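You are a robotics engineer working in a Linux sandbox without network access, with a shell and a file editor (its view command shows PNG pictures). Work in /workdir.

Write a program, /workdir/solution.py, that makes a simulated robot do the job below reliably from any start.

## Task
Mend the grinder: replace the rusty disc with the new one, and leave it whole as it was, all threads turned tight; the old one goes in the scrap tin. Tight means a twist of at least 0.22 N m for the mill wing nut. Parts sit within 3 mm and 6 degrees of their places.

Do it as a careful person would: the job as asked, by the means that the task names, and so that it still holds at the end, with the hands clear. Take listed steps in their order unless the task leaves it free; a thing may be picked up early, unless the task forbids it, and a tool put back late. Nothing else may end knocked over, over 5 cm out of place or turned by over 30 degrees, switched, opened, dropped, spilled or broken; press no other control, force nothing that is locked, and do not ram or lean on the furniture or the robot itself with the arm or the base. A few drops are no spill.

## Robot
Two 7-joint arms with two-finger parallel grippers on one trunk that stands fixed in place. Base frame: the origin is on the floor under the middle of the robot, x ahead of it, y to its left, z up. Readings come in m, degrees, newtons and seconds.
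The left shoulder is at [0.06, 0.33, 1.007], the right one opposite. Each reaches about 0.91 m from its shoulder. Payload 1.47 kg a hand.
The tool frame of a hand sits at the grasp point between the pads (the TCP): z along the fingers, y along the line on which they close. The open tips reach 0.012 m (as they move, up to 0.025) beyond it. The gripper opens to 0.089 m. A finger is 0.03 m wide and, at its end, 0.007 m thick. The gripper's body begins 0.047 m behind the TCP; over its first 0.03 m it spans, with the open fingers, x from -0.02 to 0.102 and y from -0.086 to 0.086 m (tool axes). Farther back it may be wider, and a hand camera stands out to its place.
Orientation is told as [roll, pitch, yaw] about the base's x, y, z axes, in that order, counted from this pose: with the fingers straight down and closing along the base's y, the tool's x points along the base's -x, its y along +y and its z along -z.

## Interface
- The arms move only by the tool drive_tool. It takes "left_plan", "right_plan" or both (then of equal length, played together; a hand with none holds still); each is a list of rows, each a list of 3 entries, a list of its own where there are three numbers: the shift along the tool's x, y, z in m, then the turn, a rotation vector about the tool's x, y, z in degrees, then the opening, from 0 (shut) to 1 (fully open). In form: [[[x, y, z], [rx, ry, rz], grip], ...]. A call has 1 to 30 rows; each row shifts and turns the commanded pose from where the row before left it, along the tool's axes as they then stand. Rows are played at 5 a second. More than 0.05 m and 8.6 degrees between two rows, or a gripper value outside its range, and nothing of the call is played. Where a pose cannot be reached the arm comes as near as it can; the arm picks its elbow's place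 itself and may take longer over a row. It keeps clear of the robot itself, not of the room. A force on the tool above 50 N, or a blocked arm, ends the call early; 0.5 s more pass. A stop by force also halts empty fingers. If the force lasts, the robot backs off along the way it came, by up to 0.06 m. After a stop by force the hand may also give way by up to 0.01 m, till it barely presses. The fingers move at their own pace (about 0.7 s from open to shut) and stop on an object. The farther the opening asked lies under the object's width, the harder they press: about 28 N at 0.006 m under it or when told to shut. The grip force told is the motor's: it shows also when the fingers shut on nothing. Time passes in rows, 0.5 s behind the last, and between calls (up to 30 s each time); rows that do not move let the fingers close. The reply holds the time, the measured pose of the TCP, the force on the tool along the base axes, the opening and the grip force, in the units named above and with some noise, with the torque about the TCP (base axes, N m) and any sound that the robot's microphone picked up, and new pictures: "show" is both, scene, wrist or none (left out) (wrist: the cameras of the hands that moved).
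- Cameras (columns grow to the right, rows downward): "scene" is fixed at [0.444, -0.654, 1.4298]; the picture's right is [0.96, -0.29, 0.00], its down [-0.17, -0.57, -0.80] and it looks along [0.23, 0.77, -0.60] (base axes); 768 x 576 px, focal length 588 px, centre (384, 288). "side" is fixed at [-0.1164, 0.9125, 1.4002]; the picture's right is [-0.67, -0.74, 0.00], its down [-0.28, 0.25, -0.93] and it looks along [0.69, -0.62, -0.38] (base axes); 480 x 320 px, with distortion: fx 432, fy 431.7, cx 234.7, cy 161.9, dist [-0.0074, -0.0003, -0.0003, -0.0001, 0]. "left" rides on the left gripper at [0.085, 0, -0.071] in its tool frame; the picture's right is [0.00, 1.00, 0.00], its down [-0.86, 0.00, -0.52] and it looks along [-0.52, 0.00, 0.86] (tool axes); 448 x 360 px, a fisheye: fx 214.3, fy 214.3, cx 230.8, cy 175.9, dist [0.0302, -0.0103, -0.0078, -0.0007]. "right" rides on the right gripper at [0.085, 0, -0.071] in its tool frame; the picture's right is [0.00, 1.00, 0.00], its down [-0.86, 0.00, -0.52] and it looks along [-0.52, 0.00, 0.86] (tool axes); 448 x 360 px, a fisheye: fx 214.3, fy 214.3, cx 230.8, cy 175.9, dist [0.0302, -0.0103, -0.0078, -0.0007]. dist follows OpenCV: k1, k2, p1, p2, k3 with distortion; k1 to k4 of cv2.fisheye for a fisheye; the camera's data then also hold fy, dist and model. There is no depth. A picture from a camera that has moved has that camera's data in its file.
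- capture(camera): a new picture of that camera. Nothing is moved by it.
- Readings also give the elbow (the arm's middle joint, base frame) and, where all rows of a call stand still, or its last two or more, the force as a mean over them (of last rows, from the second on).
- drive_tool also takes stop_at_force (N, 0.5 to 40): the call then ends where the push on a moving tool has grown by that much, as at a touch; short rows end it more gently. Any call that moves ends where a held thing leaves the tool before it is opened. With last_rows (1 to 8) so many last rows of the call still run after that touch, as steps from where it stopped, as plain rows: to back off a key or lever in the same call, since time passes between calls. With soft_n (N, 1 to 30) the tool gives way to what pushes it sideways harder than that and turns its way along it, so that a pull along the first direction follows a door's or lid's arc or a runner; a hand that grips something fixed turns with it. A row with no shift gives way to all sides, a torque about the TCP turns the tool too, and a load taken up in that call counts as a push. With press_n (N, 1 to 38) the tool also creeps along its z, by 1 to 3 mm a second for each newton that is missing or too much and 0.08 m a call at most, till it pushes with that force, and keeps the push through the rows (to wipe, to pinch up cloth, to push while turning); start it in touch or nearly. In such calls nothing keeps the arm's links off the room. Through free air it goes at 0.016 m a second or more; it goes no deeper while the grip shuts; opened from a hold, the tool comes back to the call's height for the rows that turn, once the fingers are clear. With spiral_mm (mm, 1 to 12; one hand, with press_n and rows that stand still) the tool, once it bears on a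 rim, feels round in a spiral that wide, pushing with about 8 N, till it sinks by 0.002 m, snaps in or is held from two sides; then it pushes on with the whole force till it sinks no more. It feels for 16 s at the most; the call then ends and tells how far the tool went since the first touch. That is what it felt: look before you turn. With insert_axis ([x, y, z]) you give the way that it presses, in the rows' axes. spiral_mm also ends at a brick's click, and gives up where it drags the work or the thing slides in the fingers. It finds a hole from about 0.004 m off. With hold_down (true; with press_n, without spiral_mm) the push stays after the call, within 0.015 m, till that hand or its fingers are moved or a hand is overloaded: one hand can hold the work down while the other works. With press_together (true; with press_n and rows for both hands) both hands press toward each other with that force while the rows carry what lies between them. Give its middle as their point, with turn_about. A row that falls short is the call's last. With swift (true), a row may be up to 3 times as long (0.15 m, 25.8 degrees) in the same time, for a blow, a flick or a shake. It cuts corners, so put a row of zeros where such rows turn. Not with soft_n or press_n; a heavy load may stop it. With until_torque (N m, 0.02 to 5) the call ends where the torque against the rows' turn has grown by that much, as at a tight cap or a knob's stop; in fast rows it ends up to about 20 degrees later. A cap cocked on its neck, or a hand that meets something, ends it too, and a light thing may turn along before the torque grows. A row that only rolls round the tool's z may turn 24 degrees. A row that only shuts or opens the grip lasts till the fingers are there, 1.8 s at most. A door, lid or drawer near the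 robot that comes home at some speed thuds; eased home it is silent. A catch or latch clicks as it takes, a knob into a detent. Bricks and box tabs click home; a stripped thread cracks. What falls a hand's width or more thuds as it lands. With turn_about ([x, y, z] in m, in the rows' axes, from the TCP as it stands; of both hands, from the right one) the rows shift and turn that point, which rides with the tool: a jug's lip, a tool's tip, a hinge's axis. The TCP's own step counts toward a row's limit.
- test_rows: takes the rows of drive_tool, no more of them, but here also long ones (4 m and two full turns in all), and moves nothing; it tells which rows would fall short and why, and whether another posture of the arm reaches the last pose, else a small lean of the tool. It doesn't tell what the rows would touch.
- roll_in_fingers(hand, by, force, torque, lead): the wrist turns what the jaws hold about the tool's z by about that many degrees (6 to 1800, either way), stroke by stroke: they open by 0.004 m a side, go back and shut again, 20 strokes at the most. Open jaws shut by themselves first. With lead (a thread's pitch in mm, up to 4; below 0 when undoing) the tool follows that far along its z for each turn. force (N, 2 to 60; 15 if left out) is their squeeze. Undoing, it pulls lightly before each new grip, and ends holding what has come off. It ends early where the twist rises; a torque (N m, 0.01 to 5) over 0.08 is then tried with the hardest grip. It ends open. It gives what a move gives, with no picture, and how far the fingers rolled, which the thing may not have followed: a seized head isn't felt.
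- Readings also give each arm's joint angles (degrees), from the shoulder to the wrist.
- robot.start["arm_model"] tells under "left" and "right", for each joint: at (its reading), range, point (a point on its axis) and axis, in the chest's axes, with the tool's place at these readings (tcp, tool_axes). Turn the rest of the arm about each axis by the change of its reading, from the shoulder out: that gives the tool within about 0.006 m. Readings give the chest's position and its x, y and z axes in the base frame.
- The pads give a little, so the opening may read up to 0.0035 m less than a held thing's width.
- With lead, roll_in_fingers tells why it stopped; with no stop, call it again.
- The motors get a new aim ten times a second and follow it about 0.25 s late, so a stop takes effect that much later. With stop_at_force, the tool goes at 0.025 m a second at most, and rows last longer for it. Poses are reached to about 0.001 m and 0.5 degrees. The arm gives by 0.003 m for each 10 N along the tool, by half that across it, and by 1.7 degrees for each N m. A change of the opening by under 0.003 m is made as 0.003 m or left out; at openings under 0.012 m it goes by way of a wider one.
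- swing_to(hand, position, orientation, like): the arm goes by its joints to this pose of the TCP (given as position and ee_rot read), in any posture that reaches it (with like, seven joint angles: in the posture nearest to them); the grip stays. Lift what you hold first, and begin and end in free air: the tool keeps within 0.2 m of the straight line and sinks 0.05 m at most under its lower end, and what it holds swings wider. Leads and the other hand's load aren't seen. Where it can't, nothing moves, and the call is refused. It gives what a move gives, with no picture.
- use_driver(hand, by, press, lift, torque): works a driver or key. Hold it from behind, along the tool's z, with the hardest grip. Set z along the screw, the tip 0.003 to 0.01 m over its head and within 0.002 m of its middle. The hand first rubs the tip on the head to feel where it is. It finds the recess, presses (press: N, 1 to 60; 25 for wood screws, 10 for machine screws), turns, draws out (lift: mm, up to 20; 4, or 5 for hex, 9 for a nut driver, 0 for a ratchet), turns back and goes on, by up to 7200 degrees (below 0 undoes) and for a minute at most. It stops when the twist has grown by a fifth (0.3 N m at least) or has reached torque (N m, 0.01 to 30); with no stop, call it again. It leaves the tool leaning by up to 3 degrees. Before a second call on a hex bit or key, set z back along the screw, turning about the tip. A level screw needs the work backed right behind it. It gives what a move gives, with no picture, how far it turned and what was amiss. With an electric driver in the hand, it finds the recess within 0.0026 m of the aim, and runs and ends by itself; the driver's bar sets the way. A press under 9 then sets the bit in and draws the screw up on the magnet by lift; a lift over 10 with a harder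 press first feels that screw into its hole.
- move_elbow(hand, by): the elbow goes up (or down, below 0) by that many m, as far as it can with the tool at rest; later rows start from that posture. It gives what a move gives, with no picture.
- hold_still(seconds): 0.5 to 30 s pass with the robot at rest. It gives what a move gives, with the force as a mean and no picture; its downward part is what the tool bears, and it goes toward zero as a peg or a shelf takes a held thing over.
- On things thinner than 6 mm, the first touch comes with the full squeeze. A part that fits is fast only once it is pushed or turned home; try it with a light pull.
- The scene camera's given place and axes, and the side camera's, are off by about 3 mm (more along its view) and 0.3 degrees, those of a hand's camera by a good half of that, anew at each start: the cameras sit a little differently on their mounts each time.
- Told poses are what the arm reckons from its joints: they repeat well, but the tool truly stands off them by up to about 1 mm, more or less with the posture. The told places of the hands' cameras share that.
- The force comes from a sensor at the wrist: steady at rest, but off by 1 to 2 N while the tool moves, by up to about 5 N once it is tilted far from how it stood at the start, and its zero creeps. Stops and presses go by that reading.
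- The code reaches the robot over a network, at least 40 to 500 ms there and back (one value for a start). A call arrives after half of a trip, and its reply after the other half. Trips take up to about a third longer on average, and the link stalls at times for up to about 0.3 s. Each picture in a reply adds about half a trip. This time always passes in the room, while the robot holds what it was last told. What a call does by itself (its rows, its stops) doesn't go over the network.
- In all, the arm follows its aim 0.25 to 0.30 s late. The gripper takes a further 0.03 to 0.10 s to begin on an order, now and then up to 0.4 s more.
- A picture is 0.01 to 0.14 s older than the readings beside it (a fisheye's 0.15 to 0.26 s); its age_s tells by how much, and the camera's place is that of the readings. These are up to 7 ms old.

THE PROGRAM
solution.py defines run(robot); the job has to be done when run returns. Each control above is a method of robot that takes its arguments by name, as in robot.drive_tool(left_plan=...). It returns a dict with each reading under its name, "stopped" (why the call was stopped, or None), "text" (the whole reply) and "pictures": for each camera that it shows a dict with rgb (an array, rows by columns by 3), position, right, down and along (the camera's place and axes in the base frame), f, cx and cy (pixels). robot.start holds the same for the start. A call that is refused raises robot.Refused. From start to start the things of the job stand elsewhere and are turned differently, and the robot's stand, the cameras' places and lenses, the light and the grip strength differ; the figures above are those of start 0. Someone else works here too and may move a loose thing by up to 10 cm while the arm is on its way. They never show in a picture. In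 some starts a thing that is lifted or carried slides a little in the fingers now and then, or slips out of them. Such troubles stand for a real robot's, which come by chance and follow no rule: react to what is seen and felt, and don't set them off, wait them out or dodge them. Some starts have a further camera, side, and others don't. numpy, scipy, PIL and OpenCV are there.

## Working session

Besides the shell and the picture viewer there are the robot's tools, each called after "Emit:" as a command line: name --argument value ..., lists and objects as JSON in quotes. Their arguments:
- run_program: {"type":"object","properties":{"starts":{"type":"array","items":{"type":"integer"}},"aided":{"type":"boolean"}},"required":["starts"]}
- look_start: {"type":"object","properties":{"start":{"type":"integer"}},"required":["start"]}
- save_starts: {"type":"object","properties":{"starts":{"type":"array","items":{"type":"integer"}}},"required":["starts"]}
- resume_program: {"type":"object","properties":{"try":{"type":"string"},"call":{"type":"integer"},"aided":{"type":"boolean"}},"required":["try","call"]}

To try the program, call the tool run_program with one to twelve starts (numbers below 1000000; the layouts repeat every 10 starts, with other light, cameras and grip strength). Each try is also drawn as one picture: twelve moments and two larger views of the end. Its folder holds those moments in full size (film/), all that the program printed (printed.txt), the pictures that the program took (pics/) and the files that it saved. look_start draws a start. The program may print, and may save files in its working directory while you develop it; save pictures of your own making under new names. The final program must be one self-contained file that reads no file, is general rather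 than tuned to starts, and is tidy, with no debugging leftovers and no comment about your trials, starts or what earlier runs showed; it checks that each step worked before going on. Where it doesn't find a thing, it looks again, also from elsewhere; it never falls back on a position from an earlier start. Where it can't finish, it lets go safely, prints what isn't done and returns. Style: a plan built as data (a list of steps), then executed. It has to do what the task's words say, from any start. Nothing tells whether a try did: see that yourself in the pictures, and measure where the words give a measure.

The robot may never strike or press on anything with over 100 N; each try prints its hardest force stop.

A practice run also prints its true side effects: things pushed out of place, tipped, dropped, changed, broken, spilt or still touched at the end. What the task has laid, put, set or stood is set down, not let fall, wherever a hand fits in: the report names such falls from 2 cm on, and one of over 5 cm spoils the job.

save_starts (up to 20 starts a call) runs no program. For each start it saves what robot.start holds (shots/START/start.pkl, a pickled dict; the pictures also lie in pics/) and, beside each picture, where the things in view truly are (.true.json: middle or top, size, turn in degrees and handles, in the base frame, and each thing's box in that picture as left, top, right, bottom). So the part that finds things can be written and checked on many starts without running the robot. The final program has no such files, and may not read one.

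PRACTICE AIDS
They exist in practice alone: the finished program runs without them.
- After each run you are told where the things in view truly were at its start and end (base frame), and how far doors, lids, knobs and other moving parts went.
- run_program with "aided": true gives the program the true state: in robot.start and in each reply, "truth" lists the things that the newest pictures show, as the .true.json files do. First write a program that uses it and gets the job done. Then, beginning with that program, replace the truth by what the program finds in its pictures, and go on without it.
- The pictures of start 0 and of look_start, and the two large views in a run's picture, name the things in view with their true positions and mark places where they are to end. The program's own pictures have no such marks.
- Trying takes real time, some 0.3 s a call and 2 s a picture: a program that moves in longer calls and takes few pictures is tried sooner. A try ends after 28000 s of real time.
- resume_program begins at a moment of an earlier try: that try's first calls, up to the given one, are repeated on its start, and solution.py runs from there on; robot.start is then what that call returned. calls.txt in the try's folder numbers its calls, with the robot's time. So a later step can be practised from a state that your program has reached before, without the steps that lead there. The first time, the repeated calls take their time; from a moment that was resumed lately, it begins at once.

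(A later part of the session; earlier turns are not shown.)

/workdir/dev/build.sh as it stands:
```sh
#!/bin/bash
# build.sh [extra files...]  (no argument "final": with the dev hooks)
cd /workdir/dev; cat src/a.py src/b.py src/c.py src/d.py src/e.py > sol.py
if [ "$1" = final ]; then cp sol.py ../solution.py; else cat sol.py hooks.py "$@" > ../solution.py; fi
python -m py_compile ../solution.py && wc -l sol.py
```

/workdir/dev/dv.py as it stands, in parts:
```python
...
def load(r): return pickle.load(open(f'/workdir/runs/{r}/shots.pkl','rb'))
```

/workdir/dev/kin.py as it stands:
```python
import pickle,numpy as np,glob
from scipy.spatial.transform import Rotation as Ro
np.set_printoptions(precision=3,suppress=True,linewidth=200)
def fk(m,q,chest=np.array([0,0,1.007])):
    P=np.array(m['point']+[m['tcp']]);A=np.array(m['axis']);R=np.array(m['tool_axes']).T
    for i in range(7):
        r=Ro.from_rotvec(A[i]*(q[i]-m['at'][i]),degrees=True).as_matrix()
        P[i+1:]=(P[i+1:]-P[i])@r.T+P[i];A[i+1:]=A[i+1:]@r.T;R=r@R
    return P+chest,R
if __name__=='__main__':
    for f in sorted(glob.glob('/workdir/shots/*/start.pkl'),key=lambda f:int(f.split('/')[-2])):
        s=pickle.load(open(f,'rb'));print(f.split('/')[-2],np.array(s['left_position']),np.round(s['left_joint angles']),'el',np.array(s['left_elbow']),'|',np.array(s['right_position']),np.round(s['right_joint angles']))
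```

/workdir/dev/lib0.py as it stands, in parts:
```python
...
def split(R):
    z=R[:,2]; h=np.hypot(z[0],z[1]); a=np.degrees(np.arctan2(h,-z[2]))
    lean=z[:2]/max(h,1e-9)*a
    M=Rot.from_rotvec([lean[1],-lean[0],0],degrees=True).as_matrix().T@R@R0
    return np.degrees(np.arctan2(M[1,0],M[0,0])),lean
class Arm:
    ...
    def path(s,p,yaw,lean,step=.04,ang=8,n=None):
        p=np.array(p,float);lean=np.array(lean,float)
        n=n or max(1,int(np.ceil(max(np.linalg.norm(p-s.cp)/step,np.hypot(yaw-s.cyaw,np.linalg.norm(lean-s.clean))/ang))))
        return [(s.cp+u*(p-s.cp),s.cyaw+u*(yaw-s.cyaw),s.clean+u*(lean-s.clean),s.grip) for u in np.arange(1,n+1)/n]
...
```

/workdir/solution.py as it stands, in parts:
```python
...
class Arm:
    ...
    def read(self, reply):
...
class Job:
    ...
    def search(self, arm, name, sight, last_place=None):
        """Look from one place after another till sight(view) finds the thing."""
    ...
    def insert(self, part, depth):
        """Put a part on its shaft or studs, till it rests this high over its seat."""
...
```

Emit:
run_program --starts '[180,164,168,4,6,2,1000,1001,1003,1004,1005,1007]' --aided true

```text
start 180: the program ran to its end; ended at 37 s after 16 calls; force stops 0; side effects: none; picture: runs/064_start180/film.png
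truly, at the start (base frame, m): spare corn grinder middle [0.694, 0.257, 0.801], turned -51.0 degrees; fixed grinding ring middle [0.708, 0.268, 0.804], turned -51.0 degrees; new disc middle [0.628, 0.059, 0.74], turned 76.0 degrees; brass thrust cup middle [0.708, 0.268, 0.838], turned -51.0 degrees; red mill yoke middle [0.708, 0.268, 0.865], turned -51.0 degrees; mill wing nut middle [0.667, 0.319, 0.867], turned -51.0 degrees; mill wing nut middle [0.749, 0.216, 0.867], turned -51.0 degrees; rusty disc middle [0.708, 0.268, 0.819], turned -51.0 degrees; scrap tin top [0.72, -0.203, 0.734], turned -92.0 degrees; fridge door middle [0.413, 0.944, 0.933], turned to 0.0 degrees (shut 0.0, open 120.0)
truly, at the end (base frame, m): spare corn grinder middle [0.694, 0.257, 0.801], turned -51.0 degrees; fixed grinding ring middle [0.708, 0.268, 0.804], turned -51.0 degrees; new disc middle [0.628, 0.059, 0.74], turned 76.0 degrees; brass thrust cup middle [0.708, 0.268, 0.838], turned -51.0 degrees; red mill yoke middle [0.708, 0.268, 0.865], turned -51.0 degrees; mill wing nut middle [0.667, 0.319, 0.867], turned -51.0 degrees; mill wing nut middle [0.749, 0.216, 0.867], turned -51.0 degrees; rusty disc middle [0.708, 0.268, 0.819], turned -51.0 degrees; scrap tin top [0.72, -0.203, 0.734], turned -92.0 degrees
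truly, parts that move: fridge door turns from 0 (shut) to 120 (open) degrees: 0 at the start, 0 to 0 on the way, 0 at the end
The grinder is mended and the rusty disc lies in the scrap tin.

start 164: the program ran to its end; ended at 36 s after 16 calls; force stops 0; side effects: none; picture: runs/064_start164/film.png
truly, at the start (base frame, m): spare corn grinder middle [0.701, 0.199, 0.801], turned -114.0 degrees; fixed grinding ring middle [0.718, 0.192, 0.804], turned -114.0 degrees; new disc middle [0.619, -0.052, 0.74], turned -179.0 degrees; brass thrust cup middle [0.718, 0.192, 0.838], turned -114.0 degrees; red mill yoke middle [0.718, 0.192, 0.865], turned -114.0 degrees; mill wing nut middle [0.744, 0.253, 0.867], turned -114.0 degrees; mill wing nut middle [0.691, 0.132, 0.867], turned -114.0 degrees; rusty disc middle [0.718, 0.192, 0.819], turned -114.0 degrees; scrap tin top [0.741, -0.302, 0.734], turned -90.0 degrees
truly, at the end (base frame, m): spare corn grinder middle [0.701, 0.199, 0.801], turned -114.0 degrees; fixed grinding ring middle [0.718, 0.192, 0.804], turned -114.0 degrees; new disc middle [0.619, -0.052, 0.74], turned -179.0 degrees; brass thrust cup middle [0.718, 0.192, 0.838], turned -114.0 degrees; red mill yoke middle [0.718, 0.192, 0.865], turned -114.0 degrees; mill wing nut middle [0.744, 0.253, 0.867], turned -114.0 degrees; mill wing nut middle [0.691, 0.132, 0.867], turned -114.0 degrees; rusty disc middle [0.718, 0.192, 0.819], turned -114.0 degrees; scrap tin top [0.741, -0.302, 0.734], turned -90.0 degrees
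The grinder is mended and the rusty disc lies in the scrap tin.

start 168: the program ran to its end; ended at 38 s after 16 calls; force stops 0; side effects: none; picture: runs/064_start168/film.png
truly, at the start (base frame, m): spare corn grinder middle [0.707, 0.141, 0.801], turned -95.0 degrees; fixed grinding ring middle [0.725, 0.139, 0.804], turned -95.0 degrees; new disc middle [0.715, -0.042, 0.74], turned 176.0 degrees; brass thrust cup middle [0.725, 0.139, 0.838], turned -95.0 degrees; red mill yoke middle [0.725, 0.139, 0.865], turned -95.0 degrees; mill wing nut middle [0.731, 0.205, 0.867], turned -95.0 degrees; mill wing nut middle [0.719, 0.073, 0.867], turned -95.0 degrees; rusty disc middle [0.725, 0.139, 0.819], turned -95.0 degrees; scrap tin top [0.734, -0.172, 0.734], turned -92.0 degrees
truly, at the end (base frame, m): spare corn grinder middle [0.707, 0.141, 0.801], turned -95.0 degrees; fixed grinding ring middle [0.725, 0.139, 0.804], turned -95.0 degrees; new disc middle [0.715, -0.042, 0.74], turned 176.0 degrees; brass thrust cup middle [0.725, 0.139, 0.838], turned -95.0 degrees; red mill yoke middle [0.725, 0.139, 0.865], turned -95.0 degrees; mill wing nut middle [0.731, 0.205, 0.867], turned -95.0 degrees; mill wing nut middle [0.719, 0.073, 0.867], turned -95.0 degrees; rusty disc middle [0.725, 0.139, 0.819], turned -95.0 degrees; scrap tin top [0.734, -0.172, 0.734], turned -92.0 degrees
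The grinder is mended and the rusty disc lies in the scrap tin.

start 4: the program ran to its end; ended at 40 s after 16 calls; force stops 0; side effects: none; picture: runs/064_start4/film.png
truly, at the start (base frame, m): spare corn grinder middle [0.701, 0.199, 0.801], turned -114.0 degrees; fixed grinding ring middle [0.718, 0.192, 0.804], turned -114.0 degrees; new disc middle [0.619, -0.052, 0.74], turned -179.0 degrees; brass thrust cup middle [0.718, 0.192, 0.838], turned -114.0 degrees; red mill yoke middle [0.718, 0.192, 0.865], turned -114.0 degrees; mill wing nut middle [0.744, 0.253, 0.867], turned -114.0 degrees; mill wing nut middle [0.691, 0.132, 0.867], turned -114.0 degrees; rusty disc middle [0.718, 0.192, 0.819], turned -114.0 degrees; scrap tin top [0.741, -0.302, 0.734], turned -90.0 degrees; fridge door middle [0.413, 0.844, 0.933], turned to 0.0 degrees (shut 0.0, open 120.0)
truly, at the end (base frame, m): spare corn grinder middle [0.701, 0.199, 0.801], turned -114.0 degrees; fixed grinding ring middle [0.718, 0.192, 0.804], turned -114.0 degrees; new disc middle [0.619, -0.052, 0.74], turned -179.0 degrees; red mill yoke middle [0.718, 0.192, 0.865], turned -114.0 degrees; rusty disc middle [0.718, 0.192, 0.819], turned -114.0 degrees; scrap tin top [0.741, -0.302, 0.734], turned -90.0 degrees
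truly, parts that move: fridge door turns from 0 (shut) to 120 (open) degrees: 0 at the start, 0 to 0 on the way, 0 at the end
The grinder is mended and the rusty disc lies in the scrap tin.

start 6: the program ran to its end; ended at 44 s after 16 calls; force stops 0; side effects: none; picture: runs/064_start6/film.png
truly, at the start (base frame, m): spare corn grinder middle [0.704, 0.237, 0.801], turned -111.0 degrees; fixed grinding ring middle [0.72, 0.231, 0.804], turned -111.0 degrees; new disc middle [0.744, 0.036, 0.74], turned 157.0 degrees; brass thrust cup middle [0.72, 0.231, 0.838], turned -111.0 degrees; red mill yoke middle [0.72, 0.231, 0.865], turned -111.0 degrees; mill wing nut middle [0.744, 0.293, 0.867], turned -111.0 degrees; mill wing nut middle [0.696, 0.17, 0.867], turned -111.0 degrees; rusty disc middle [0.72, 0.231, 0.819], turned -111.0 degrees; scrap tin top [0.723, -0.183, 0.734], turned -89.0 degrees; fridge door middle [0.413, 0.994, 0.933], turned to 0.0 degrees (shut 0.0, open 120.0)
truly, at the end (base frame, m): spare corn grinder middle [0.704, 0.237, 0.801], turned -111.0 degrees; fixed grinding ring middle [0.72, 0.231, 0.804], turned -111.0 degrees; new disc middle [0.744, 0.036, 0.74], turned 157.0 degrees; brass thrust cup middle [0.72, 0.231, 0.838], turned -111.0 degrees; red mill yoke middle [0.72, 0.231, 0.865], turned -111.0 degrees; mill wing nut middle [0.744, 0.293, 0.867], turned -111.0 degrees; mill wing nut middle [0.696, 0.17, 0.867], turned -111.0 degrees; rusty disc middle [0.72, 0.231, 0.819], turned -111.0 degrees; scrap tin top [0.723, -0.183, 0.734], turned -89.0 degrees
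truly, parts that move: fridge door turns from 0 (shut) to 120 (open) degrees: 0 at the start, 0 to 0 on the way, 0 at the end
The grinder is mended and the rusty disc lies in the scrap tin.

start 2: the program ran to its end; ended at 34 s after 16 calls; force stops 0; side effects: none; picture: runs/064_start2/film.png
truly, at the start (base frame, m): spare corn grinder middle [0.702, 0.37, 0.801], turned -134.0 degrees; fixed grinding ring middle [0.715, 0.358, 0.804], turned -134.0 degrees; new disc middle [0.747, 0.114, 0.74], turned 61.0 degrees; brass thrust cup middle [0.715, 0.358, 0.838], turned -134.0 degrees; red mill yoke middle [0.715, 0.358, 0.865], turned -134.0 degrees; mill wing nut middle [0.76, 0.406, 0.867], turned -134.0 degrees; mill wing nut middle [0.669, 0.31, 0.867], turned -134.0 degrees; rusty disc middle [0.715, 0.358, 0.819], turned -134.0 degrees; scrap tin top [0.765, -0.104, 0.734], turned -89.0 degrees
truly, at the end (base frame, m): spare corn grinder middle [0.702, 0.37, 0.801], turned -134.0 degrees; fixed grinding ring middle [0.715, 0.358, 0.804], turned -134.0 degrees; new disc middle [0.747, 0.114, 0.74], turned 61.0 degrees; brass thrust cup middle [0.715, 0.358, 0.838], turned -134.0 degrees; red mill yoke middle [0.715, 0.358, 0.865], turned -134.0 degrees; mill wing nut middle [0.76, 0.406, 0.867], turned -134.0 degrees; mill wing nut middle [0.669, 0.31, 0.867], turned -134.0 degrees; rusty disc middle [0.715, 0.358, 0.819], turned -134.0 degrees; scrap tin top [0.765, -0.104, 0.734], turned -89.0 degrees
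The grinder is mended and the rusty disc lies in the scrap tin.

start 1000: the program ran to its end; ended at 36 s after 16 calls; force stops 0; side effects: none; picture: runs/064_start1000/film.png
truly, at the start (base frame, m): spare corn grinder middle [0.694, 0.257, 0.801], turned -51.0 degrees; fixed grinding ring middle [0.708, 0.268, 0.804], turned -51.0 degrees; new disc middle [0.628, 0.059, 0.74], turned 76.0 degrees; brass thrust cup middle [0.708, 0.268, 0.838], turned -51.0 degrees; red mill yoke middle [0.708, 0.268, 0.865], turned -51.0 degrees; mill wing nut middle [0.667, 0.319, 0.867], turned -51.0 degrees; mill wing nut middle [0.749, 0.216, 0.867], turned -51.0 degrees; rusty disc middle [0.708, 0.268, 0.819], turned -51.0 degrees; scrap tin top [0.72, -0.203, 0.734], turned -92.0 degrees
truly, at the end (base frame, m): spare corn grinder middle [0.694, 0.257, 0.801], turned -51.0 degrees; fixed grinding ring middle [0.708, 0.268, 0.804], turned -51.0 degrees; new disc middle [0.628, 0.059, 0.74], turned 76.0 degrees; brass thrust cup middle [0.708, 0.268, 0.838], turned -51.0 degrees; red mill yoke middle [0.708, 0.268, 0.865], turned -51.0 degrees; mill wing nut middle [0.667, 0.319, 0.867], turned -51.0 degrees; mill wing nut middle [0.749, 0.216, 0.867], turned -51.0 degrees; rusty disc middle [0.708, 0.268, 0.819], turned -51.0 degrees; scrap tin top [0.72, -0.203, 0.734], turned -92.0 degrees
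The grinder is mended and the rusty disc lies in the scrap tin.

start 1001: the program ran to its end; ended at 39 s after 16 calls; force stops 0; side effects: none; picture: runs/064_start1001/film.png
truly, at the start (base frame, m): spare corn grinder middle [0.711, 0.262, 0.801], turned -85.0 degrees; fixed grinding ring middle [0.728, 0.264, 0.804], turned -85.0 degrees; new disc middle [0.671, 0.034, 0.74], turned -174.0 degrees; brass thrust cup middle [0.728, 0.264, 0.838], turned -85.0 degrees; red mill yoke middle [0.728, 0.264, 0.865], turned -85.0 degrees; mill wing nut middle [0.722, 0.329, 0.867], turned -85.0 degrees; mill wing nut middle [0.734, 0.198, 0.867], turned -85.0 degrees; rusty disc middle [0.728, 0.264, 0.819], turned -85.0 degrees; scrap tin top [0.682, -0.128, 0.734], turned 149.0 degrees
truly, at the end (base frame, m): spare corn grinder middle [0.711, 0.262, 0.801], turned -85.0 degrees; fixed grinding ring middle [0.728, 0.264, 0.804], turned -85.0 degrees; new disc middle [0.671, 0.034, 0.74], turned -174.0 degrees; brass thrust cup middle [0.728, 0.264, 0.838], turned -85.0 degrees; red mill yoke middle [0.728, 0.264, 0.865], turned -85.0 degrees; mill wing nut middle [0.722, 0.329, 0.867], turned -85.0 degrees; mill wing nut middle [0.734, 0.198, 0.867], turned -85.0 degrees; rusty disc middle [0.728, 0.264, 0.819], turned -85.0 degrees; scrap tin top [0.682, -0.128, 0.734], turned 149.0 degrees
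The grinder is mended and the rusty disc lies in the scrap tin.

start 1003: the program ran to its end; ended at 34 s after 16 calls; force stops 0; side effects: none; picture: runs/064_start1003/film.png
truly, at the start (base frame, m): spare corn grinder middle [0.723, 0.168, 0.801], turned -64.0 degrees; fixed grinding ring middle [0.738, 0.176, 0.804], turned -64.0 degrees; new disc middle [0.578, -0.026, 0.74], turned 106.0 degrees; brass thrust cup middle [0.738, 0.176, 0.838], turned -64.0 degrees; red mill yoke middle [0.738, 0.176, 0.865], turned -64.0 degrees; mill wing nut middle [0.709, 0.235, 0.867], turned -64.0 degrees; mill wing nut middle [0.768, 0.117, 0.867], turned -64.0 degrees; rusty disc middle [0.738, 0.176, 0.819], turned -64.0 degrees; scrap tin top [0.703, -0.248, 0.734], turned -92.0 degrees
truly, at the end (base frame, m): spare corn grinder middle [0.723, 0.168, 0.801], turned -64.0 degrees; fixed grinding ring middle [0.738, 0.176, 0.804], turned -64.0 degrees; new disc middle [0.578, -0.026, 0.74], turned 106.0 degrees; brass thrust cup middle [0.738, 0.176, 0.838], turned -64.0 degrees; red mill yoke middle [0.738, 0.176, 0.865], turned -64.0 degrees; mill wing nut middle [0.709, 0.235, 0.867], turned -64.0 degrees; mill wing nut middle [0.768, 0.117, 0.867], turned -64.0 degrees; rusty disc middle [0.738, 0.176, 0.819], turned -64.0 degrees; scrap tin top [0.703, -0.248, 0.734], turned -92.0 degrees
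The grinder is mended and the rusty disc lies in the scrap tin.

start 1004: the program ran to its end; ended at 37 s after 16 calls; force stops 0; side effects: none; picture: runs/064_start1004/film.png
truly, at the start (base frame, m): spare corn grinder middle [0.701, 0.199, 0.801], turned -114.0 degrees; fixed grinding ring middle [0.718, 0.192, 0.804], turned -114.0 degrees; new disc middle [0.619, -0.052, 0.74], turned -179.0 degrees; red mill yoke middle [0.718, 0.192, 0.865], turned -114.0 degrees; mill wing nut middle [0.744, 0.253, 0.867], turned -114.0 degrees; mill wing nut middle [0.691, 0.132, 0.867], turned -114.0 degrees; rusty disc middle [0.718, 0.192, 0.819], turned -114.0 degrees; scrap tin top [0.741, -0.302, 0.734], turned -90.0 degrees; fridge door middle [0.413, 0.844, 0.933], turned to 0.0 degrees (shut 0.0, open 120.0)
truly, at the end (base frame, m): spare corn grinder middle [0.701, 0.199, 0.801], turned -114.0 degrees; fixed grinding ring middle [0.718, 0.192, 0.804], turned -114.0 degrees; new disc middle [0.619, -0.052, 0.74], turned -179.0 degrees; red mill yoke middle [0.718, 0.192, 0.865], turned -114.0 degrees; mill wing nut middle [0.744, 0.253, 0.867], turned -114.0 degrees; mill wing nut middle [0.691, 0.132, 0.867], turned -114.0 degrees; rusty disc middle [0.718, 0.192, 0.819], turned -114.0 degrees; scrap tin top [0.741, -0.302, 0.734], turned -90.0 degrees
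truly, parts that move: fridge door turns from 0 (shut) to 120 (open) degrees: 0 at the start, 0 to 0 on the way, 0 at the end
The grinder is mended and the rusty disc lies in the scrap tin.

start 1005: the program ran to its end; ended at 37 s after 15 calls; force stops 0; side effects: none; picture: runs/064_start1005/film.png
truly, at the start (base frame, m): spare corn grinder middle [0.726, 0.387, 0.801], turned -76.0 degrees; fixed grinding ring middle [0.743, 0.392, 0.804], turned -76.0 degrees; new disc middle [0.584, 0.177, 0.74], turned -142.0 degrees; brass thrust cup middle [0.743, 0.392, 0.838], turned -76.0 degrees; red mill yoke middle [0.743, 0.392, 0.865], turned -76.0 degrees; mill wing nut middle [0.727, 0.456, 0.867], turned -76.0 degrees; mill wing nut middle [0.759, 0.328, 0.867], turned -76.0 degrees; rusty disc middle [0.743, 0.392, 0.819], turned -76.0 degrees; scrap tin top [0.712, 0.009, 0.734], turned -94.0 degrees
truly, at the end (base frame, m): spare corn grinder middle [0.726, 0.387, 0.801], turned -76.0 degrees; fixed grinding ring middle [0.743, 0.392, 0.804], turned -76.0 degrees; new disc middle [0.584, 0.177, 0.74], turned -142.0 degrees; brass thrust cup middle [0.743, 0.392, 0.838], turned -76.0 degrees; red mill yoke middle [0.743, 0.392, 0.865], turned -76.0 degrees; mill wing nut middle [0.727, 0.456, 0.867], turned -76.0 degrees; mill wing nut middle [0.759, 0.328, 0.867], turned -76.0 degrees; rusty disc middle [0.743, 0.392, 0.819], turned -76.0 degrees; scrap tin top [0.712, 0.009, 0.734], turned -94.0 degrees
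The grinder is mended and the rusty disc lies in the scrap tin.

start 1007: the program ran to its end; ended at 37 s after 16 calls; force stops 0; side effects: none; picture: runs/064_start1007/film.png
truly, at the start (base frame, m): spare corn grinder middle [0.728, 0.316, 0.801], turned -113.0 degrees; fixed grinding ring middle [0.744, 0.31, 0.804], turned -113.0 degrees; new disc middle [0.612, -0.011, 0.74], turned 27.0 degrees; brass thrust cup middle [0.744, 0.31, 0.838], turned -113.0 degrees; red mill yoke middle [0.744, 0.31, 0.865], turned -113.0 degrees; mill wing nut middle [0.77, 0.37, 0.867], turned -113.0 degrees; mill wing nut middle [0.717, 0.249, 0.867], turned -113.0 degrees; rusty disc middle [0.744, 0.31, 0.819], turned -113.0 degrees; scrap tin top [0.767, -0.143, 0.734], turned -85.0 degrees
truly, at the end (base frame, m): spare corn grinder middle [0.728, 0.316, 0.801], turned -113.0 degrees; fixed grinding ring middle [0.744, 0.31, 0.804], turned -113.0 degrees; new disc middle [0.612, -0.011, 0.74], turned 27.0 degrees; brass thrust cup middle [0.744, 0.31, 0.838], turned -113.0 degrees; red mill yoke middle [0.744, 0.31, 0.865], turned -113.0 degrees; mill wing nut middle [0.77, 0.37, 0.867], turned -113.0 degrees; mill wing nut middle [0.717, 0.249, 0.867], turned -113.0 degrees; rusty disc middle [0.744, 0.31, 0.819], turned -113.0 degrees; scrap tin top [0.767, -0.143, 0.734], turned -85.0 degrees
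The grinder is mended and the rusty disc lies in the scrap tin.
```

```bash
cd /workdir; grep -h "REFUSED\|leant\|!!!\|short" runs/064_*/log.txt | head; python - <<'EOF'
import sys,re;sys.path.insert(0,'/workdir/dev')
from kin import *
s=pickle.load(open('/workdir/shots/0/start.pkl','rb'))
for f in sorted(glob.glob('/workdir/runs/064_*/log.txt')):
    L=open(f).read().split('\n');out=[]
    for a,b in zip(L,L[1:]):
        if a.startswith('   from') and 'SWING' in b:
            h=b.split()[3];q0=np.array(re.search(r'\[(.*?)\]',a)[1].split(),float);q1=np.array(re.search(r'\[(.*?)\]',b)[1].split(),float)
            T=[fk(s['arm_model'][h],q0+(q1-q0)*t) for t in np.linspace(0,1,21)];k=1 if h=='left' else -1
            out.append(f"{h[0]} j0 {q0[0]:.0f}>{q1[0]:.0f} y{max(k*P[7][1] for P,R in T):.2f} w{max(k*P[4][1] for P,R in T):.2f} z{min(P[7][2] for P,R in T):.2f}")
    el=max(abs(int(x)) for x in re.findall(r' el(-?\d+)',' '.join(L)))
    print(f.split('/')[-2][9:],'el',el,' | '.join(out))
EOF
cd dev; ./build.sh final; cp ../solution.py final_v12.py; cp -r src src_v12
```

```text
1000 el 551 l j0 67>4 y0.38 w0.42 z1.03 | l j0 20>-1 y0.22 w0.24 z1.02 | l j0 -1>-7 y0.38 w0.37 z1.03 | r j0 28>6 y0.38 w0.39 z1.03 | r j0 14>-8 y0.38 w0.37 z1.03 | l j0 -7>16 y0.38 w0.37 z1.03 | l j0 8>-7 y0.37 w0.37 z1.03
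1001 el 539 l j0 64>4 y0.38 w0.41 z1.03 | l j0 20>-1 y0.23 w0.24 z1.03 | l j0 -0>-7 y0.38 w0.37 z1.02 | r j0 27>6 y0.38 w0.39 z1.04 | r j0 14>-8 y0.38 w0.37 z1.03 | l j0 -7>16 y0.38 w0.37 z1.03 | l j0 8>-7 y0.38 w0.37 z1.04
1003 el 435 l j0 35>6 y0.38 w0.40 z1.03 | l j0 22>-0 y0.21 w0.23 z1.02 | l j0 0>-7 y0.37 w0.37 z1.02 | r j0 30>6 y0.38 w0.39 z1.03 | r j0 14>-8 y0.38 w0.37 z1.04 | l j0 -7>16 y0.37 w0.37 z1.04 | l j0 8>-7 y0.38 w0.37 z1.04
1004 el 404 l j0 -22>20 y0.38 w0.36 z1.03 | l j0 12>0 y0.22 w0.24 z1.03 | l j0 0>-9 y0.38 w0.37 z1.03 | r j0 26>7 y0.37 w0.38 z1.04 | r j0 15>-8 y0.38 w0.37 z1.04 | l j0 -9>16 y0.38 w0.37 z1.04 | l j0 8>-7 y0.38 w0.37 z1.04
1005 el 350 l j0 -46>12 y0.41 w0.38 z1.04 | l j0 4>6 y0.22 w0.23 z1.03 | l j0 6>-7 y0.37 w0.37 z1.04 | r j0 5>14 y0.38 w0.38 z1.03 | r j0 23>-8 y0.38 w0.37 z1.03 | l j0 -7>16 y0.37 w0.37 z1.04 | l j0 8>-7 y0.38 w0.37 z1.04
1007 el 438 l j0 36>6 y0.38 w0.39 z1.03 | l j0 22>-1 y0.22 w0.24 z1.03 | l j0 -1>-7 y0.38 w0.37 z1.02 | r j0 18>7 y0.38 w0.38 z1.03 | r j0 15>-8 y0.38 w0.37 z1.03 | l j0 -7>15 y0.38 w0.37 z1.04 | l j0 7>-7 y0.38 w0.37 z1.03
164 el 524 l j0 60>6 y0.38 w0.41 z1.04 | l j0 22>-2 y0.22 w0.24 z1.03 | l j0 -2>-8 y0.38 w0.37 z1.03 | r j0 28>7 y0.38 w0.39 z1.03 | r j0 14>-8 y0.38 w0.37 z1.03 | l j0 -8>15 y0.38 w0.37 z1.03 | l j0 8>-7 y0.38 w0.37 z1.03
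168 el 422 l j0 31>7 y0.38 w0.39 z1.03 | l j0 23>-1 y0.22 w0.24 z1.03 | l j0 -1>-7 y0.38 w0.37 z1.03 | r j0 26>6 y0.38 w0.39 z1.03 | r j0 14>-8 y0.38 w0.37 z1.03 | l j0 -7>17 y0.38 w0.37 z1.03 | l j0 8>-7 y0.38 w0.37 z1.03
180 el 399 l j0 -37>28 y0.38 w0.36 z1.04 | l j0 20>-1 y0.22 w0.24 z1.02 | l j0 -1>-7 y0.38 w0.37 z1.03 | r j0 23>6 y0.38 w0.39 z1.03 | r j0 14>-8 y0.38 w0.37 z1.03 | l j0 -7>16 y0.38 w0.37 z1.04 | l j0 8>-7 y0.38 w0.37 z1.03
2 el 468 l j0 45>6 y0.38 w0.41 z1.03 | l j0 22>-1 y0.22 w0.24 z1.03 | l j0 -1>-7 y0.38 w0.37 z1.02 | r j0 10>6 y0.39 w0.38 z1.04 | r j0 14>-8 y0.38 w0.37 z1.03 | l j0 -7>16 y0.38 w0.37 z1.03 | l j0 8>-7 y0.38 w0.37 z1.04
4 el 426 l j0 -32>26 y0.38 w0.36 z1.03 | l j0 18>-0 y0.22 w0.23 z1.02 | l j0 -0>-7 y0.38 w0.37 z1.03 | r j0 32>6 y0.38 w0.39 z1.03 | r j0 14>-8 y0.38 w0.37 z1.03 | l j0 -7>16 y0.38 w0.37 z1.03 | l j0 8>-7 y0.38 w0.37 z1.03
6 el 388 l j0 -23>21 y0.38 w0.36 z1.03 | l j0 13>2 y0.21 w0.23 z1.03 | l j0 2>-8 y0.38 w0.37 z1.03 | r j0 19>6 y0.38 w0.38 z1.03 | r j0 14>-8 y0.38 w0.37 z1.03 | l j0 -8>16 y0.38 w0.37 z1.04 | l j0 8>-7 y0.38 w0.37 z1.03
1799 sol.py
```

Emit:
run_program --starts '[190,191,192,193,194,195,196,197,198,199,200,204]'

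```text
start 190: the program ran to its end; ended at 806 s after 427 calls; force stops 0; side effects: none; picture: runs/065_start190/film.png
truly, at the start (base frame, m): spare corn grinder middle [0.694, 0.257, 0.801], turned -51.0 degrees; fixed grinding ring middle [0.708, 0.268, 0.804], turned -51.0 degrees; new disc middle [0.628, 0.059, 0.74], turned 76.0 degrees; brass thrust cup middle [0.708, 0.268, 0.838], turned -51.0 degrees; red mill yoke middle [0.708, 0.268, 0.865], turned -51.0 degrees; mill wing nut middle [0.667, 0.319, 0.867], turned -51.0 degrees; mill wing nut middle [0.749, 0.216, 0.867], turned -51.0 degrees; rusty disc middle [0.708, 0.268, 0.819], turned -51.0 degrees; scrap tin top [0.72, -0.203, 0.734], turned -92.0 degrees
truly, at the end (base frame, m): spare corn grinder middle [0.682, 0.256, 0.801], turned -52.0 degrees; fixed grinding ring middle [0.696, 0.266, 0.804], turned -52.0 degrees; new disc middle [0.696, 0.267, 0.819], turned 128.0 degrees; brass thrust cup middle [0.697, 0.267, 0.838], turned 3.0 degrees; red mill yoke middle [0.697, 0.266, 0.865], turned -52.0 degrees; mill wing nut middle [0.655, 0.319, 0.867], turned -71.0 degrees; mill wing nut middle [0.737, 0.215, 0.867], turned -81.0 degrees; rusty disc middle [0.717, -0.2, 0.744], turned -79.0 degrees; scrap tin top [0.72, -0.203, 0.734], turned -92.0 degrees
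The grinder is mended and the rusty disc lies in the scrap tin.

start 191: the program ran to its end; ended at 762 s after 416 calls; force stops 0; side effects: none; picture: runs/065_start191/film.png
truly, at the start (base frame, m): spare corn grinder middle [0.711, 0.262, 0.801], turned -85.0 degrees; fixed grinding ring middle [0.728, 0.264, 0.804], turned -85.0 degrees; new disc middle [0.671, 0.034, 0.74], turned -174.0 degrees; brass thrust cup middle [0.728, 0.264, 0.838], turned -85.0 degrees; red mill yoke middle [0.728, 0.264, 0.865], turned -85.0 degrees; mill wing nut middle [0.722, 0.329, 0.867], turned -85.0 degrees; mill wing nut middle [0.734, 0.198, 0.867], turned -85.0 degrees; rusty disc middle [0.728, 0.264, 0.819], turned -85.0 degrees; scrap tin top [0.682, -0.128, 0.734], turned 149.0 degrees
truly, at the end (base frame, m): spare corn grinder middle [0.691, 0.258, 0.801], turned -67.0 degrees; fixed grinding ring middle [0.708, 0.265, 0.804], turned -67.0 degrees; new disc middle [0.707, 0.265, 0.819], turned -127.0 degrees; brass thrust cup middle [0.708, 0.265, 0.838], turned -39.0 degrees; red mill yoke middle [0.709, 0.264, 0.865], turned -67.0 degrees; mill wing nut middle [0.682, 0.325, 0.867], turned -89.0 degrees; mill wing nut middle [0.733, 0.204, 0.867], turned 88.0 degrees; rusty disc middle [0.676, -0.131, 0.744], turned 168.0 degrees; scrap tin top [0.682, -0.128, 0.734], turned 149.0 degrees
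The grinder is mended and the rusty disc lies in the scrap tin.

start 192: the program ran to its end; ended at 819 s after 454 calls; force stops 0; side effects: none; picture: runs/065_start192/film.png
truly, at the start (base frame, m): spare corn grinder middle [0.702, 0.37, 0.801], turned -134.0 degrees; fixed grinding ring middle [0.715, 0.358, 0.804], turned -134.0 degrees; new disc middle [0.747, 0.114, 0.74], turned 61.0 degrees; brass thrust cup middle [0.715, 0.358, 0.838], turned -134.0 degrees; red mill yoke middle [0.715, 0.358, 0.865], turned -134.0 degrees; mill wing nut middle [0.76, 0.406, 0.867], turned -134.0 degrees; mill wing nut middle [0.669, 0.31, 0.867], turned -134.0 degrees; rusty disc middle [0.715, 0.358, 0.819], turned -134.0 degrees; scrap tin top [0.765, -0.104, 0.734], turned -89.0 degrees
truly, at the end (base frame, m): spare corn grinder middle [0.7, 0.369, 0.801], turned -134.0 degrees; fixed grinding ring middle [0.712, 0.357, 0.804], turned -134.0 degrees; new disc middle [0.713, 0.357, 0.819], turned 46.0 degrees; brass thrust cup middle [0.713, 0.357, 0.838], turned -177.0 degrees; red mill yoke middle [0.713, 0.358, 0.865], turned -133.0 degrees; mill wing nut middle [0.758, 0.404, 0.867], turned -160.0 degrees; mill wing nut middle [0.667, 0.309, 0.867], turned 25.0 degrees; rusty disc middle [0.757, -0.107, 0.744], turned 168.0 degrees; scrap tin top [0.765, -0.104, 0.734], turned -89.0 degrees
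The grinder is mended and the rusty disc lies in the scrap tin.

start 193: the program ran to its end; ended at 855 s after 425 calls; force stops 0; side effects: none; picture: runs/065_start193/film.png
truly, at the start (base frame, m): spare corn grinder middle [0.723, 0.168, 0.801], turned -64.0 degrees; fixed grinding ring middle [0.738, 0.176, 0.804], turned -64.0 degrees; new disc middle [0.578, -0.026, 0.74], turned 106.0 degrees; brass thrust cup middle [0.738, 0.176, 0.838], turned -64.0 degrees; red mill yoke middle [0.738, 0.176, 0.865], turned -64.0 degrees; mill wing nut middle [0.709, 0.235, 0.867], turned -64.0 degrees; mill wing nut middle [0.768, 0.117, 0.867], turned -64.0 degrees; rusty disc middle [0.738, 0.176, 0.819], turned -64.0 degrees; scrap tin top [0.703, -0.248, 0.734], turned -92.0 degrees
truly, at the end (base frame, m): spare corn grinder middle [0.721, 0.168, 0.801], turned -64.0 degrees; fixed grinding ring middle [0.737, 0.176, 0.804], turned -70.0 degrees; new disc middle [0.736, 0.176, 0.819], turned 176.0 degrees; brass thrust cup middle [0.736, 0.176, 0.838], turned -17.0 degrees; red mill yoke middle [0.738, 0.175, 0.865], turned -64.0 degrees; mill wing nut middle [0.707, 0.235, 0.867], turned -84.0 degrees; mill wing nut middle [0.766, 0.117, 0.867], turned -90.0 degrees; rusty disc middle [0.695, -0.247, 0.744], turned -23.0 degrees; scrap tin top [0.703, -0.248, 0.734], turned -92.0 degrees
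The grinder is mended and the rusty disc lies in the scrap tin.

start 194: the program ran to its end; ended at 802 s after 441 calls; force stops 0; side effects: none; picture: runs/065_start194/film.png
truly, at the start (base frame, m): spare corn grinder middle [0.701, 0.199, 0.801], turned -114.0 degrees; fixed grinding ring middle [0.718, 0.192, 0.804], turned -114.0 degrees; new disc middle [0.619, -0.052, 0.74], turned -179.0 degrees; brass thrust cup middle [0.718, 0.192, 0.838], turned -114.0 degrees; red mill yoke middle [0.718, 0.192, 0.865], turned -114.0 degrees; mill wing nut middle [0.744, 0.253, 0.867], turned -114.0 degrees; mill wing nut middle [0.691, 0.132, 0.867], turned -114.0 degrees; rusty disc middle [0.718, 0.192, 0.819], turned -114.0 degrees; scrap tin top [0.741, -0.302, 0.734], turned -90.0 degrees
truly, at the end (base frame, m): spare corn grinder middle [0.701, 0.199, 0.801], turned -111.0 degrees; fixed grinding ring middle [0.717, 0.192, 0.804], turned -111.0 degrees; new disc middle [0.718, 0.193, 0.819], turned -171.0 degrees; brass thrust cup middle [0.717, 0.193, 0.838], turned -137.0 degrees; red mill yoke middle [0.718, 0.193, 0.865], turned -111.0 degrees; mill wing nut middle [0.741, 0.254, 0.867], turned -127.0 degrees; mill wing nut middle [0.694, 0.131, 0.867], turned 53.0 degrees; rusty disc middle [0.735, -0.305, 0.744], turned 93.0 degrees; scrap tin top [0.741, -0.302, 0.734], turned -90.0 degrees
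The grinder is mended and the rusty disc lies in the scrap tin.

start 195: the program ran to its end; ended at 773 s after 411 calls; force stops 0; side effects: none; picture: runs/065_start195/film.png
truly, at the start (base frame, m): spare corn grinder middle [0.726, 0.387, 0.801], turned -76.0 degrees; fixed grinding ring middle [0.743, 0.392, 0.804], turned -76.0 degrees; new disc middle [0.584, 0.177, 0.74], turned -142.0 degrees; brass thrust cup middle [0.743, 0.392, 0.838], turned -76.0 degrees; red mill yoke middle [0.743, 0.392, 0.865], turned -76.0 degrees; mill wing nut middle [0.727, 0.456, 0.867], turned -76.0 degrees; mill wing nut middle [0.759, 0.328, 0.867], turned -76.0 degrees; rusty disc middle [0.743, 0.392, 0.819], turned -76.0 degrees; scrap tin top [0.712, 0.009, 0.734], turned -94.0 degrees
truly, at the end (base frame, m): spare corn grinder middle [0.712, 0.385, 0.801], turned -76.0 degrees; fixed grinding ring middle [0.73, 0.39, 0.804], turned -76.0 degrees; new disc middle [0.729, 0.39, 0.819], turned -137.0 degrees; brass thrust cup middle [0.728, 0.39, 0.838], turned -60.0 degrees; red mill yoke middle [0.73, 0.391, 0.865], turned -76.0 degrees; mill wing nut middle [0.713, 0.454, 0.867], turned -112.0 degrees; mill wing nut middle [0.745, 0.326, 0.867], turned -101.0 degrees; rusty disc middle [0.706, 0.011, 0.744], turned -116.0 degrees; scrap tin top [0.711, 0.009, 0.734], turned -94.0 degrees
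The grinder is mended and the rusty disc lies in the scrap tin.

start 196: the program ran to its end; ended at 886 s after 441 calls; force stops 0; side effects: none; picture: runs/065_start196/film.png
truly, at the start (base frame, m): spare corn grinder middle [0.704, 0.237, 0.801], turned -111.0 degrees; fixed grinding ring middle [0.72, 0.231, 0.804], turned -111.0 degrees; new disc middle [0.744, 0.036, 0.74], turned 157.0 degrees; brass thrust cup middle [0.72, 0.231, 0.838], turned -111.0 degrees; red mill yoke middle [0.72, 0.231, 0.865], turned -111.0 degrees; mill wing nut middle [0.744, 0.293, 0.867], turned -111.0 degrees; mill wing nut middle [0.696, 0.17, 0.867], turned -111.0 degrees; rusty disc middle [0.72, 0.231, 0.819], turned -111.0 degrees; scrap tin top [0.723, -0.183, 0.734], turned -89.0 degrees
truly, at the end (base frame, m): spare corn grinder middle [0.706, 0.237, 0.801], turned -111.0 degrees; fixed grinding ring middle [0.722, 0.231, 0.804], turned -111.0 degrees; new disc middle [0.722, 0.23, 0.819], turned -172.0 degrees; brass thrust cup middle [0.722, 0.229, 0.838], turned -24.0 degrees; red mill yoke middle [0.721, 0.23, 0.865], turned -111.0 degrees; mill wing nut middle [0.746, 0.292, 0.867], turned 43.0 degrees; mill wing nut middle [0.698, 0.169, 0.867], turned -137.0 degrees; rusty disc middle [0.716, -0.182, 0.744], turned -138.0 degrees; scrap tin top [0.723, -0.183, 0.734], turned -89.0 degrees
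The grinder is mended and the rusty disc lies in the scrap tin.

start 197: the program ran to its end; ended at 930 s after 458 calls; force stops 0; side effects: none; picture: runs/065_start197/film.png
truly, at the start (base frame, m): spare corn grinder middle [0.728, 0.316, 0.801], turned -113.0 degrees; fixed grinding ring middle [0.744, 0.31, 0.804], turned -113.0 degrees; new disc middle [0.612, -0.011, 0.74], turned 27.0 degrees; brass thrust cup middle [0.744, 0.31, 0.838], turned -113.0 degrees; red mill yoke middle [0.744, 0.31, 0.865], turned -113.0 degrees; mill wing nut middle [0.77, 0.37, 0.867], turned -113.0 degrees; mill wing nut middle [0.717, 0.249, 0.867], turned -113.0 degrees; rusty disc middle [0.744, 0.31, 0.819], turned -113.0 degrees; scrap tin top [0.767, -0.143, 0.734], turned -85.0 degrees
truly, at the end (base frame, m): spare corn grinder middle [0.728, 0.32, 0.801], turned -112.0 degrees; fixed grinding ring middle [0.744, 0.313, 0.804], turned -112.0 degrees; new disc middle [0.744, 0.313, 0.819], turned 68.0 degrees; brass thrust cup middle [0.745, 0.313, 0.838], turned -116.0 degrees; red mill yoke middle [0.744, 0.313, 0.865], turned -112.0 degrees; mill wing nut middle [0.768, 0.375, 0.867], turned 46.0 degrees; mill wing nut middle [0.719, 0.252, 0.867], turned 45.0 degrees; rusty disc middle [0.759, -0.142, 0.744], turned -135.0 degrees; scrap tin top [0.767, -0.143, 0.734], turned -85.0 degrees
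put on the thrust cup: the thrust cup slipped out of the fingers
The grinder is mended and the rusty disc lies in the scrap tin.

start 198: the program ran to its end; ended at 834 s after 446 calls; force stops 0; side effects: none; picture: runs/065_start198/film.png
truly, at the start (base frame, m): spare corn grinder middle [0.707, 0.141, 0.801], turned -95.0 degrees; fixed grinding ring middle [0.725, 0.139, 0.804], turned -95.0 degrees; new disc middle [0.715, -0.042, 0.74], turned 176.0 degrees; brass thrust cup middle [0.725, 0.139, 0.838], turned -95.0 degrees; red mill yoke middle [0.725, 0.139, 0.865], turned -95.0 degrees; mill wing nut middle [0.731, 0.205, 0.867], turned -95.0 degrees; mill wing nut middle [0.719, 0.073, 0.867], turned -95.0 degrees; rusty disc middle [0.725, 0.139, 0.819], turned -95.0 degrees; scrap tin top [0.734, -0.172, 0.734], turned -92.0 degrees
truly, at the end (base frame, m): spare corn grinder middle [0.705, 0.141, 0.801], turned -96.0 degrees; fixed grinding ring middle [0.723, 0.139, 0.804], turned -96.0 degrees; new disc middle [0.723, 0.138, 0.819], turned -156.0 degrees; brass thrust cup middle [0.722, 0.139, 0.838], turned -79.0 degrees; red mill yoke middle [0.723, 0.14, 0.865], turned -95.0 degrees; mill wing nut middle [0.729, 0.205, 0.867], turned 56.0 degrees; mill wing nut middle [0.716, 0.074, 0.867], turned 59.0 degrees; rusty disc middle [0.727, -0.17, 0.744], turned 43.0 degrees; scrap tin top [0.734, -0.172, 0.734], turned -92.0 degrees
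put the rusty disc in the scrap tin: the rusty disc slipped out of the fingers
The grinder is mended and the rusty disc lies in the scrap tin.

start 199: the program ran to its end; ended at 963 s after 492 calls; force stops 0; side effects: none; picture: runs/065_start199/film.png
truly, at the start (base frame, m): spare corn grinder middle [0.727, 0.278, 0.801], turned -68.0 degrees; fixed grinding ring middle [0.744, 0.285, 0.804], turned -68.0 degrees; new disc middle [0.576, 0.098, 0.74], turned 75.0 degrees; brass thrust cup middle [0.744, 0.285, 0.838], turned -68.0 degrees; red mill yoke middle [0.744, 0.285, 0.865], turned -68.0 degrees; mill wing nut middle [0.719, 0.346, 0.867], turned -68.0 degrees; mill wing nut middle [0.768, 0.223, 0.867], turned -68.0 degrees; rusty disc middle [0.744, 0.285, 0.819], turned -68.0 degrees; scrap tin top [0.711, -0.015, 0.734], turned -7.0 degrees; scrap tin middle [0.711, -0.015, 0.741], turned -7.0 degrees
truly, at the end (base frame, m): spare corn grinder middle [0.726, 0.277, 0.801], turned -68.0 degrees; fixed grinding ring middle [0.742, 0.283, 0.804], turned -70.0 degrees; new disc middle [0.742, 0.284, 0.819], turned 111.0 degrees; brass thrust cup middle [0.742, 0.283, 0.838], turned -31.0 degrees; red mill yoke middle [0.742, 0.284, 0.865], turned -69.0 degrees; mill wing nut middle [0.718, 0.345, 0.867], turned -96.0 degrees; mill wing nut middle [0.766, 0.222, 0.867], turned 86.0 degrees; rusty disc middle [0.704, -0.012, 0.744], turned -118.0 degrees; scrap tin top [0.711, -0.015, 0.734], turned -7.0 degrees
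take off the first wing nut: the first wing nut slipped out of the fingers
take off the second wing nut: the second wing nut slipped out of the fingers
The grinder is mended and the rusty disc lies in the scrap tin.

start 200: the program ran to its end; ended at 807 s after 430 calls; force stops 0; side effects: none; picture: runs/065_start200/film.png
truly, at the start (base frame, m): spare corn grinder middle [0.694, 0.257, 0.801], turned -51.0 degrees; fixed grinding ring middle [0.708, 0.268, 0.804], turned -51.0 degrees; new disc middle [0.628, 0.059, 0.74], turned 76.0 degrees; brass thrust cup middle [0.708, 0.268, 0.838], turned -51.0 degrees; red mill yoke middle [0.708, 0.268, 0.865], turned -51.0 degrees; mill wing nut middle [0.667, 0.319, 0.867], turned -51.0 degrees; mill wing nut middle [0.749, 0.216, 0.867], turned -51.0 degrees; rusty disc middle [0.708, 0.268, 0.819], turned -51.0 degrees; scrap tin top [0.72, -0.203, 0.734], turned -92.0 degrees
truly, at the end (base frame, m): spare corn grinder middle [0.68, 0.262, 0.801], turned -53.0 degrees; fixed grinding ring middle [0.694, 0.272, 0.804], turned -53.0 degrees; new disc middle [0.693, 0.273, 0.819], turned 127.0 degrees; brass thrust cup middle [0.694, 0.272, 0.838], turned 22.0 degrees; red mill yoke middle [0.693, 0.272, 0.865], turned -53.0 degrees; mill wing nut middle [0.654, 0.325, 0.867], turned -77.0 degrees; mill wing nut middle [0.733, 0.219, 0.867], turned 109.0 degrees; rusty disc middle [0.714, -0.201, 0.744], turned -19.0 degrees; scrap tin top [0.72, -0.202, 0.734], turned -92.0 degrees
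The grinder is mended and the rusty disc lies in the scrap tin.

start 204: the program ran to its end; ended at 987 s after 468 calls; force stops 0; side effects: none; picture: runs/065_start204/film.png
truly, at the start (base frame, m): spare corn grinder middle [0.701, 0.199, 0.801], turned -114.0 degrees; fixed grinding ring middle [0.718, 0.192, 0.804], turned -114.0 degrees; new disc middle [0.619, -0.052, 0.74], turned -179.0 degrees; red mill yoke middle [0.718, 0.192, 0.865], turned -114.0 degrees; mill wing nut middle [0.744, 0.253, 0.867], turned -114.0 degrees; mill wing nut middle [0.691, 0.132, 0.867], turned -114.0 degrees; rusty disc middle [0.718, 0.192, 0.819], turned -114.0 degrees; scrap tin top [0.741, -0.302, 0.734], turned -90.0 degrees; fridge door middle [0.413, 0.844, 0.933], turned to 0.0 degrees (shut 0.0, open 120.0)
truly, at the end (base frame, m): spare corn grinder middle [0.671, 0.199, 0.801], turned -86.0 degrees; fixed grinding ring middle [0.689, 0.2, 0.804], turned -87.0 degrees; new disc middle [0.689, 0.201, 0.819], turned -146.0 degrees; brass thrust cup middle [0.689, 0.201, 0.838], turned -107.0 degrees; red mill yoke middle [0.689, 0.201, 0.865], turned -86.0 degrees; mill wing nut middle [0.684, 0.266, 0.867], turned -112.0 degrees; mill wing nut middle [0.693, 0.134, 0.867], turned -112.0 degrees; rusty disc middle [0.734, -0.303, 0.744], turned -88.0 degrees; scrap tin top [0.741, -0.302, 0.734], turned -90.0 degrees
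truly, parts that move: fridge door turns from 0 (shut) to 120 (open) degrees: 0 at the start, 0 to 0 on the way, 0 at the end
take off the second wing nut: the second wing nut didn't meet the board
The grinder is mended and the rusty disc lies in the scrap tin.
```

```bash
cd /workdir/dev; cmp ../solution.py final_v12.py && cmp ../solution.py ../runs/065_start204/solution.py && echo same; cat ends.py; python ends.py 065; cat ../runs/065_start204/printed.txt; ls ../runs/065_start204/pics | wc -l; ls ../runs/065_start204/pics | head -30 | tr '\n' ' '
```

```text
same
import sys,glob
from PIL import Image, ImageDraw
runs=sorted(glob.glob(f'/workdir/runs/{sys.argv[1]}_start*'));W,H=384,330
m=Image.new('RGB',(W*4,H*((len(runs)+3)//4)))
for i,r in enumerate(runs):
    f=sorted(glob.glob(r+'/film/*'));f=[x for x in f if x.endswith(('png','jpg'))]
    im=Image.open(f[int(sys.argv[2]) if len(sys.argv)>2 else -1]).convert('RGB');w,h=im.size
    im=im.crop((int(w*.2),int(h*.12),int(w*.9),int(h*.92))).resize((W,H));ImageDraw.Draw(im).text((4,4),r[-8:],fill='yellow');m.paste(im,(W*(i%4),H*(i//4)))
m.save('m.png')
take off the second wing nut: the second wing nut didn't meet the board
The grinder is mended and the rusty disc lies in the scrap tin.
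96
000_left.json 000_left.png 000_right.json 000_right.png 000_scene.json 000_scene.png 000_side.json 000_side.png 007_left.json 007_left.png 012_right.json 012_right.png 018_left.json 018_left.png 020_left.json 020_left.png 023_left.json 023_left.png 029_left.json 029_left.png 107_left.json 107_left.png 112_left.json 112_left.png 115_left.json 115_left.png 239_left.json 239_left.png 244_left.json 244_left.png 
```

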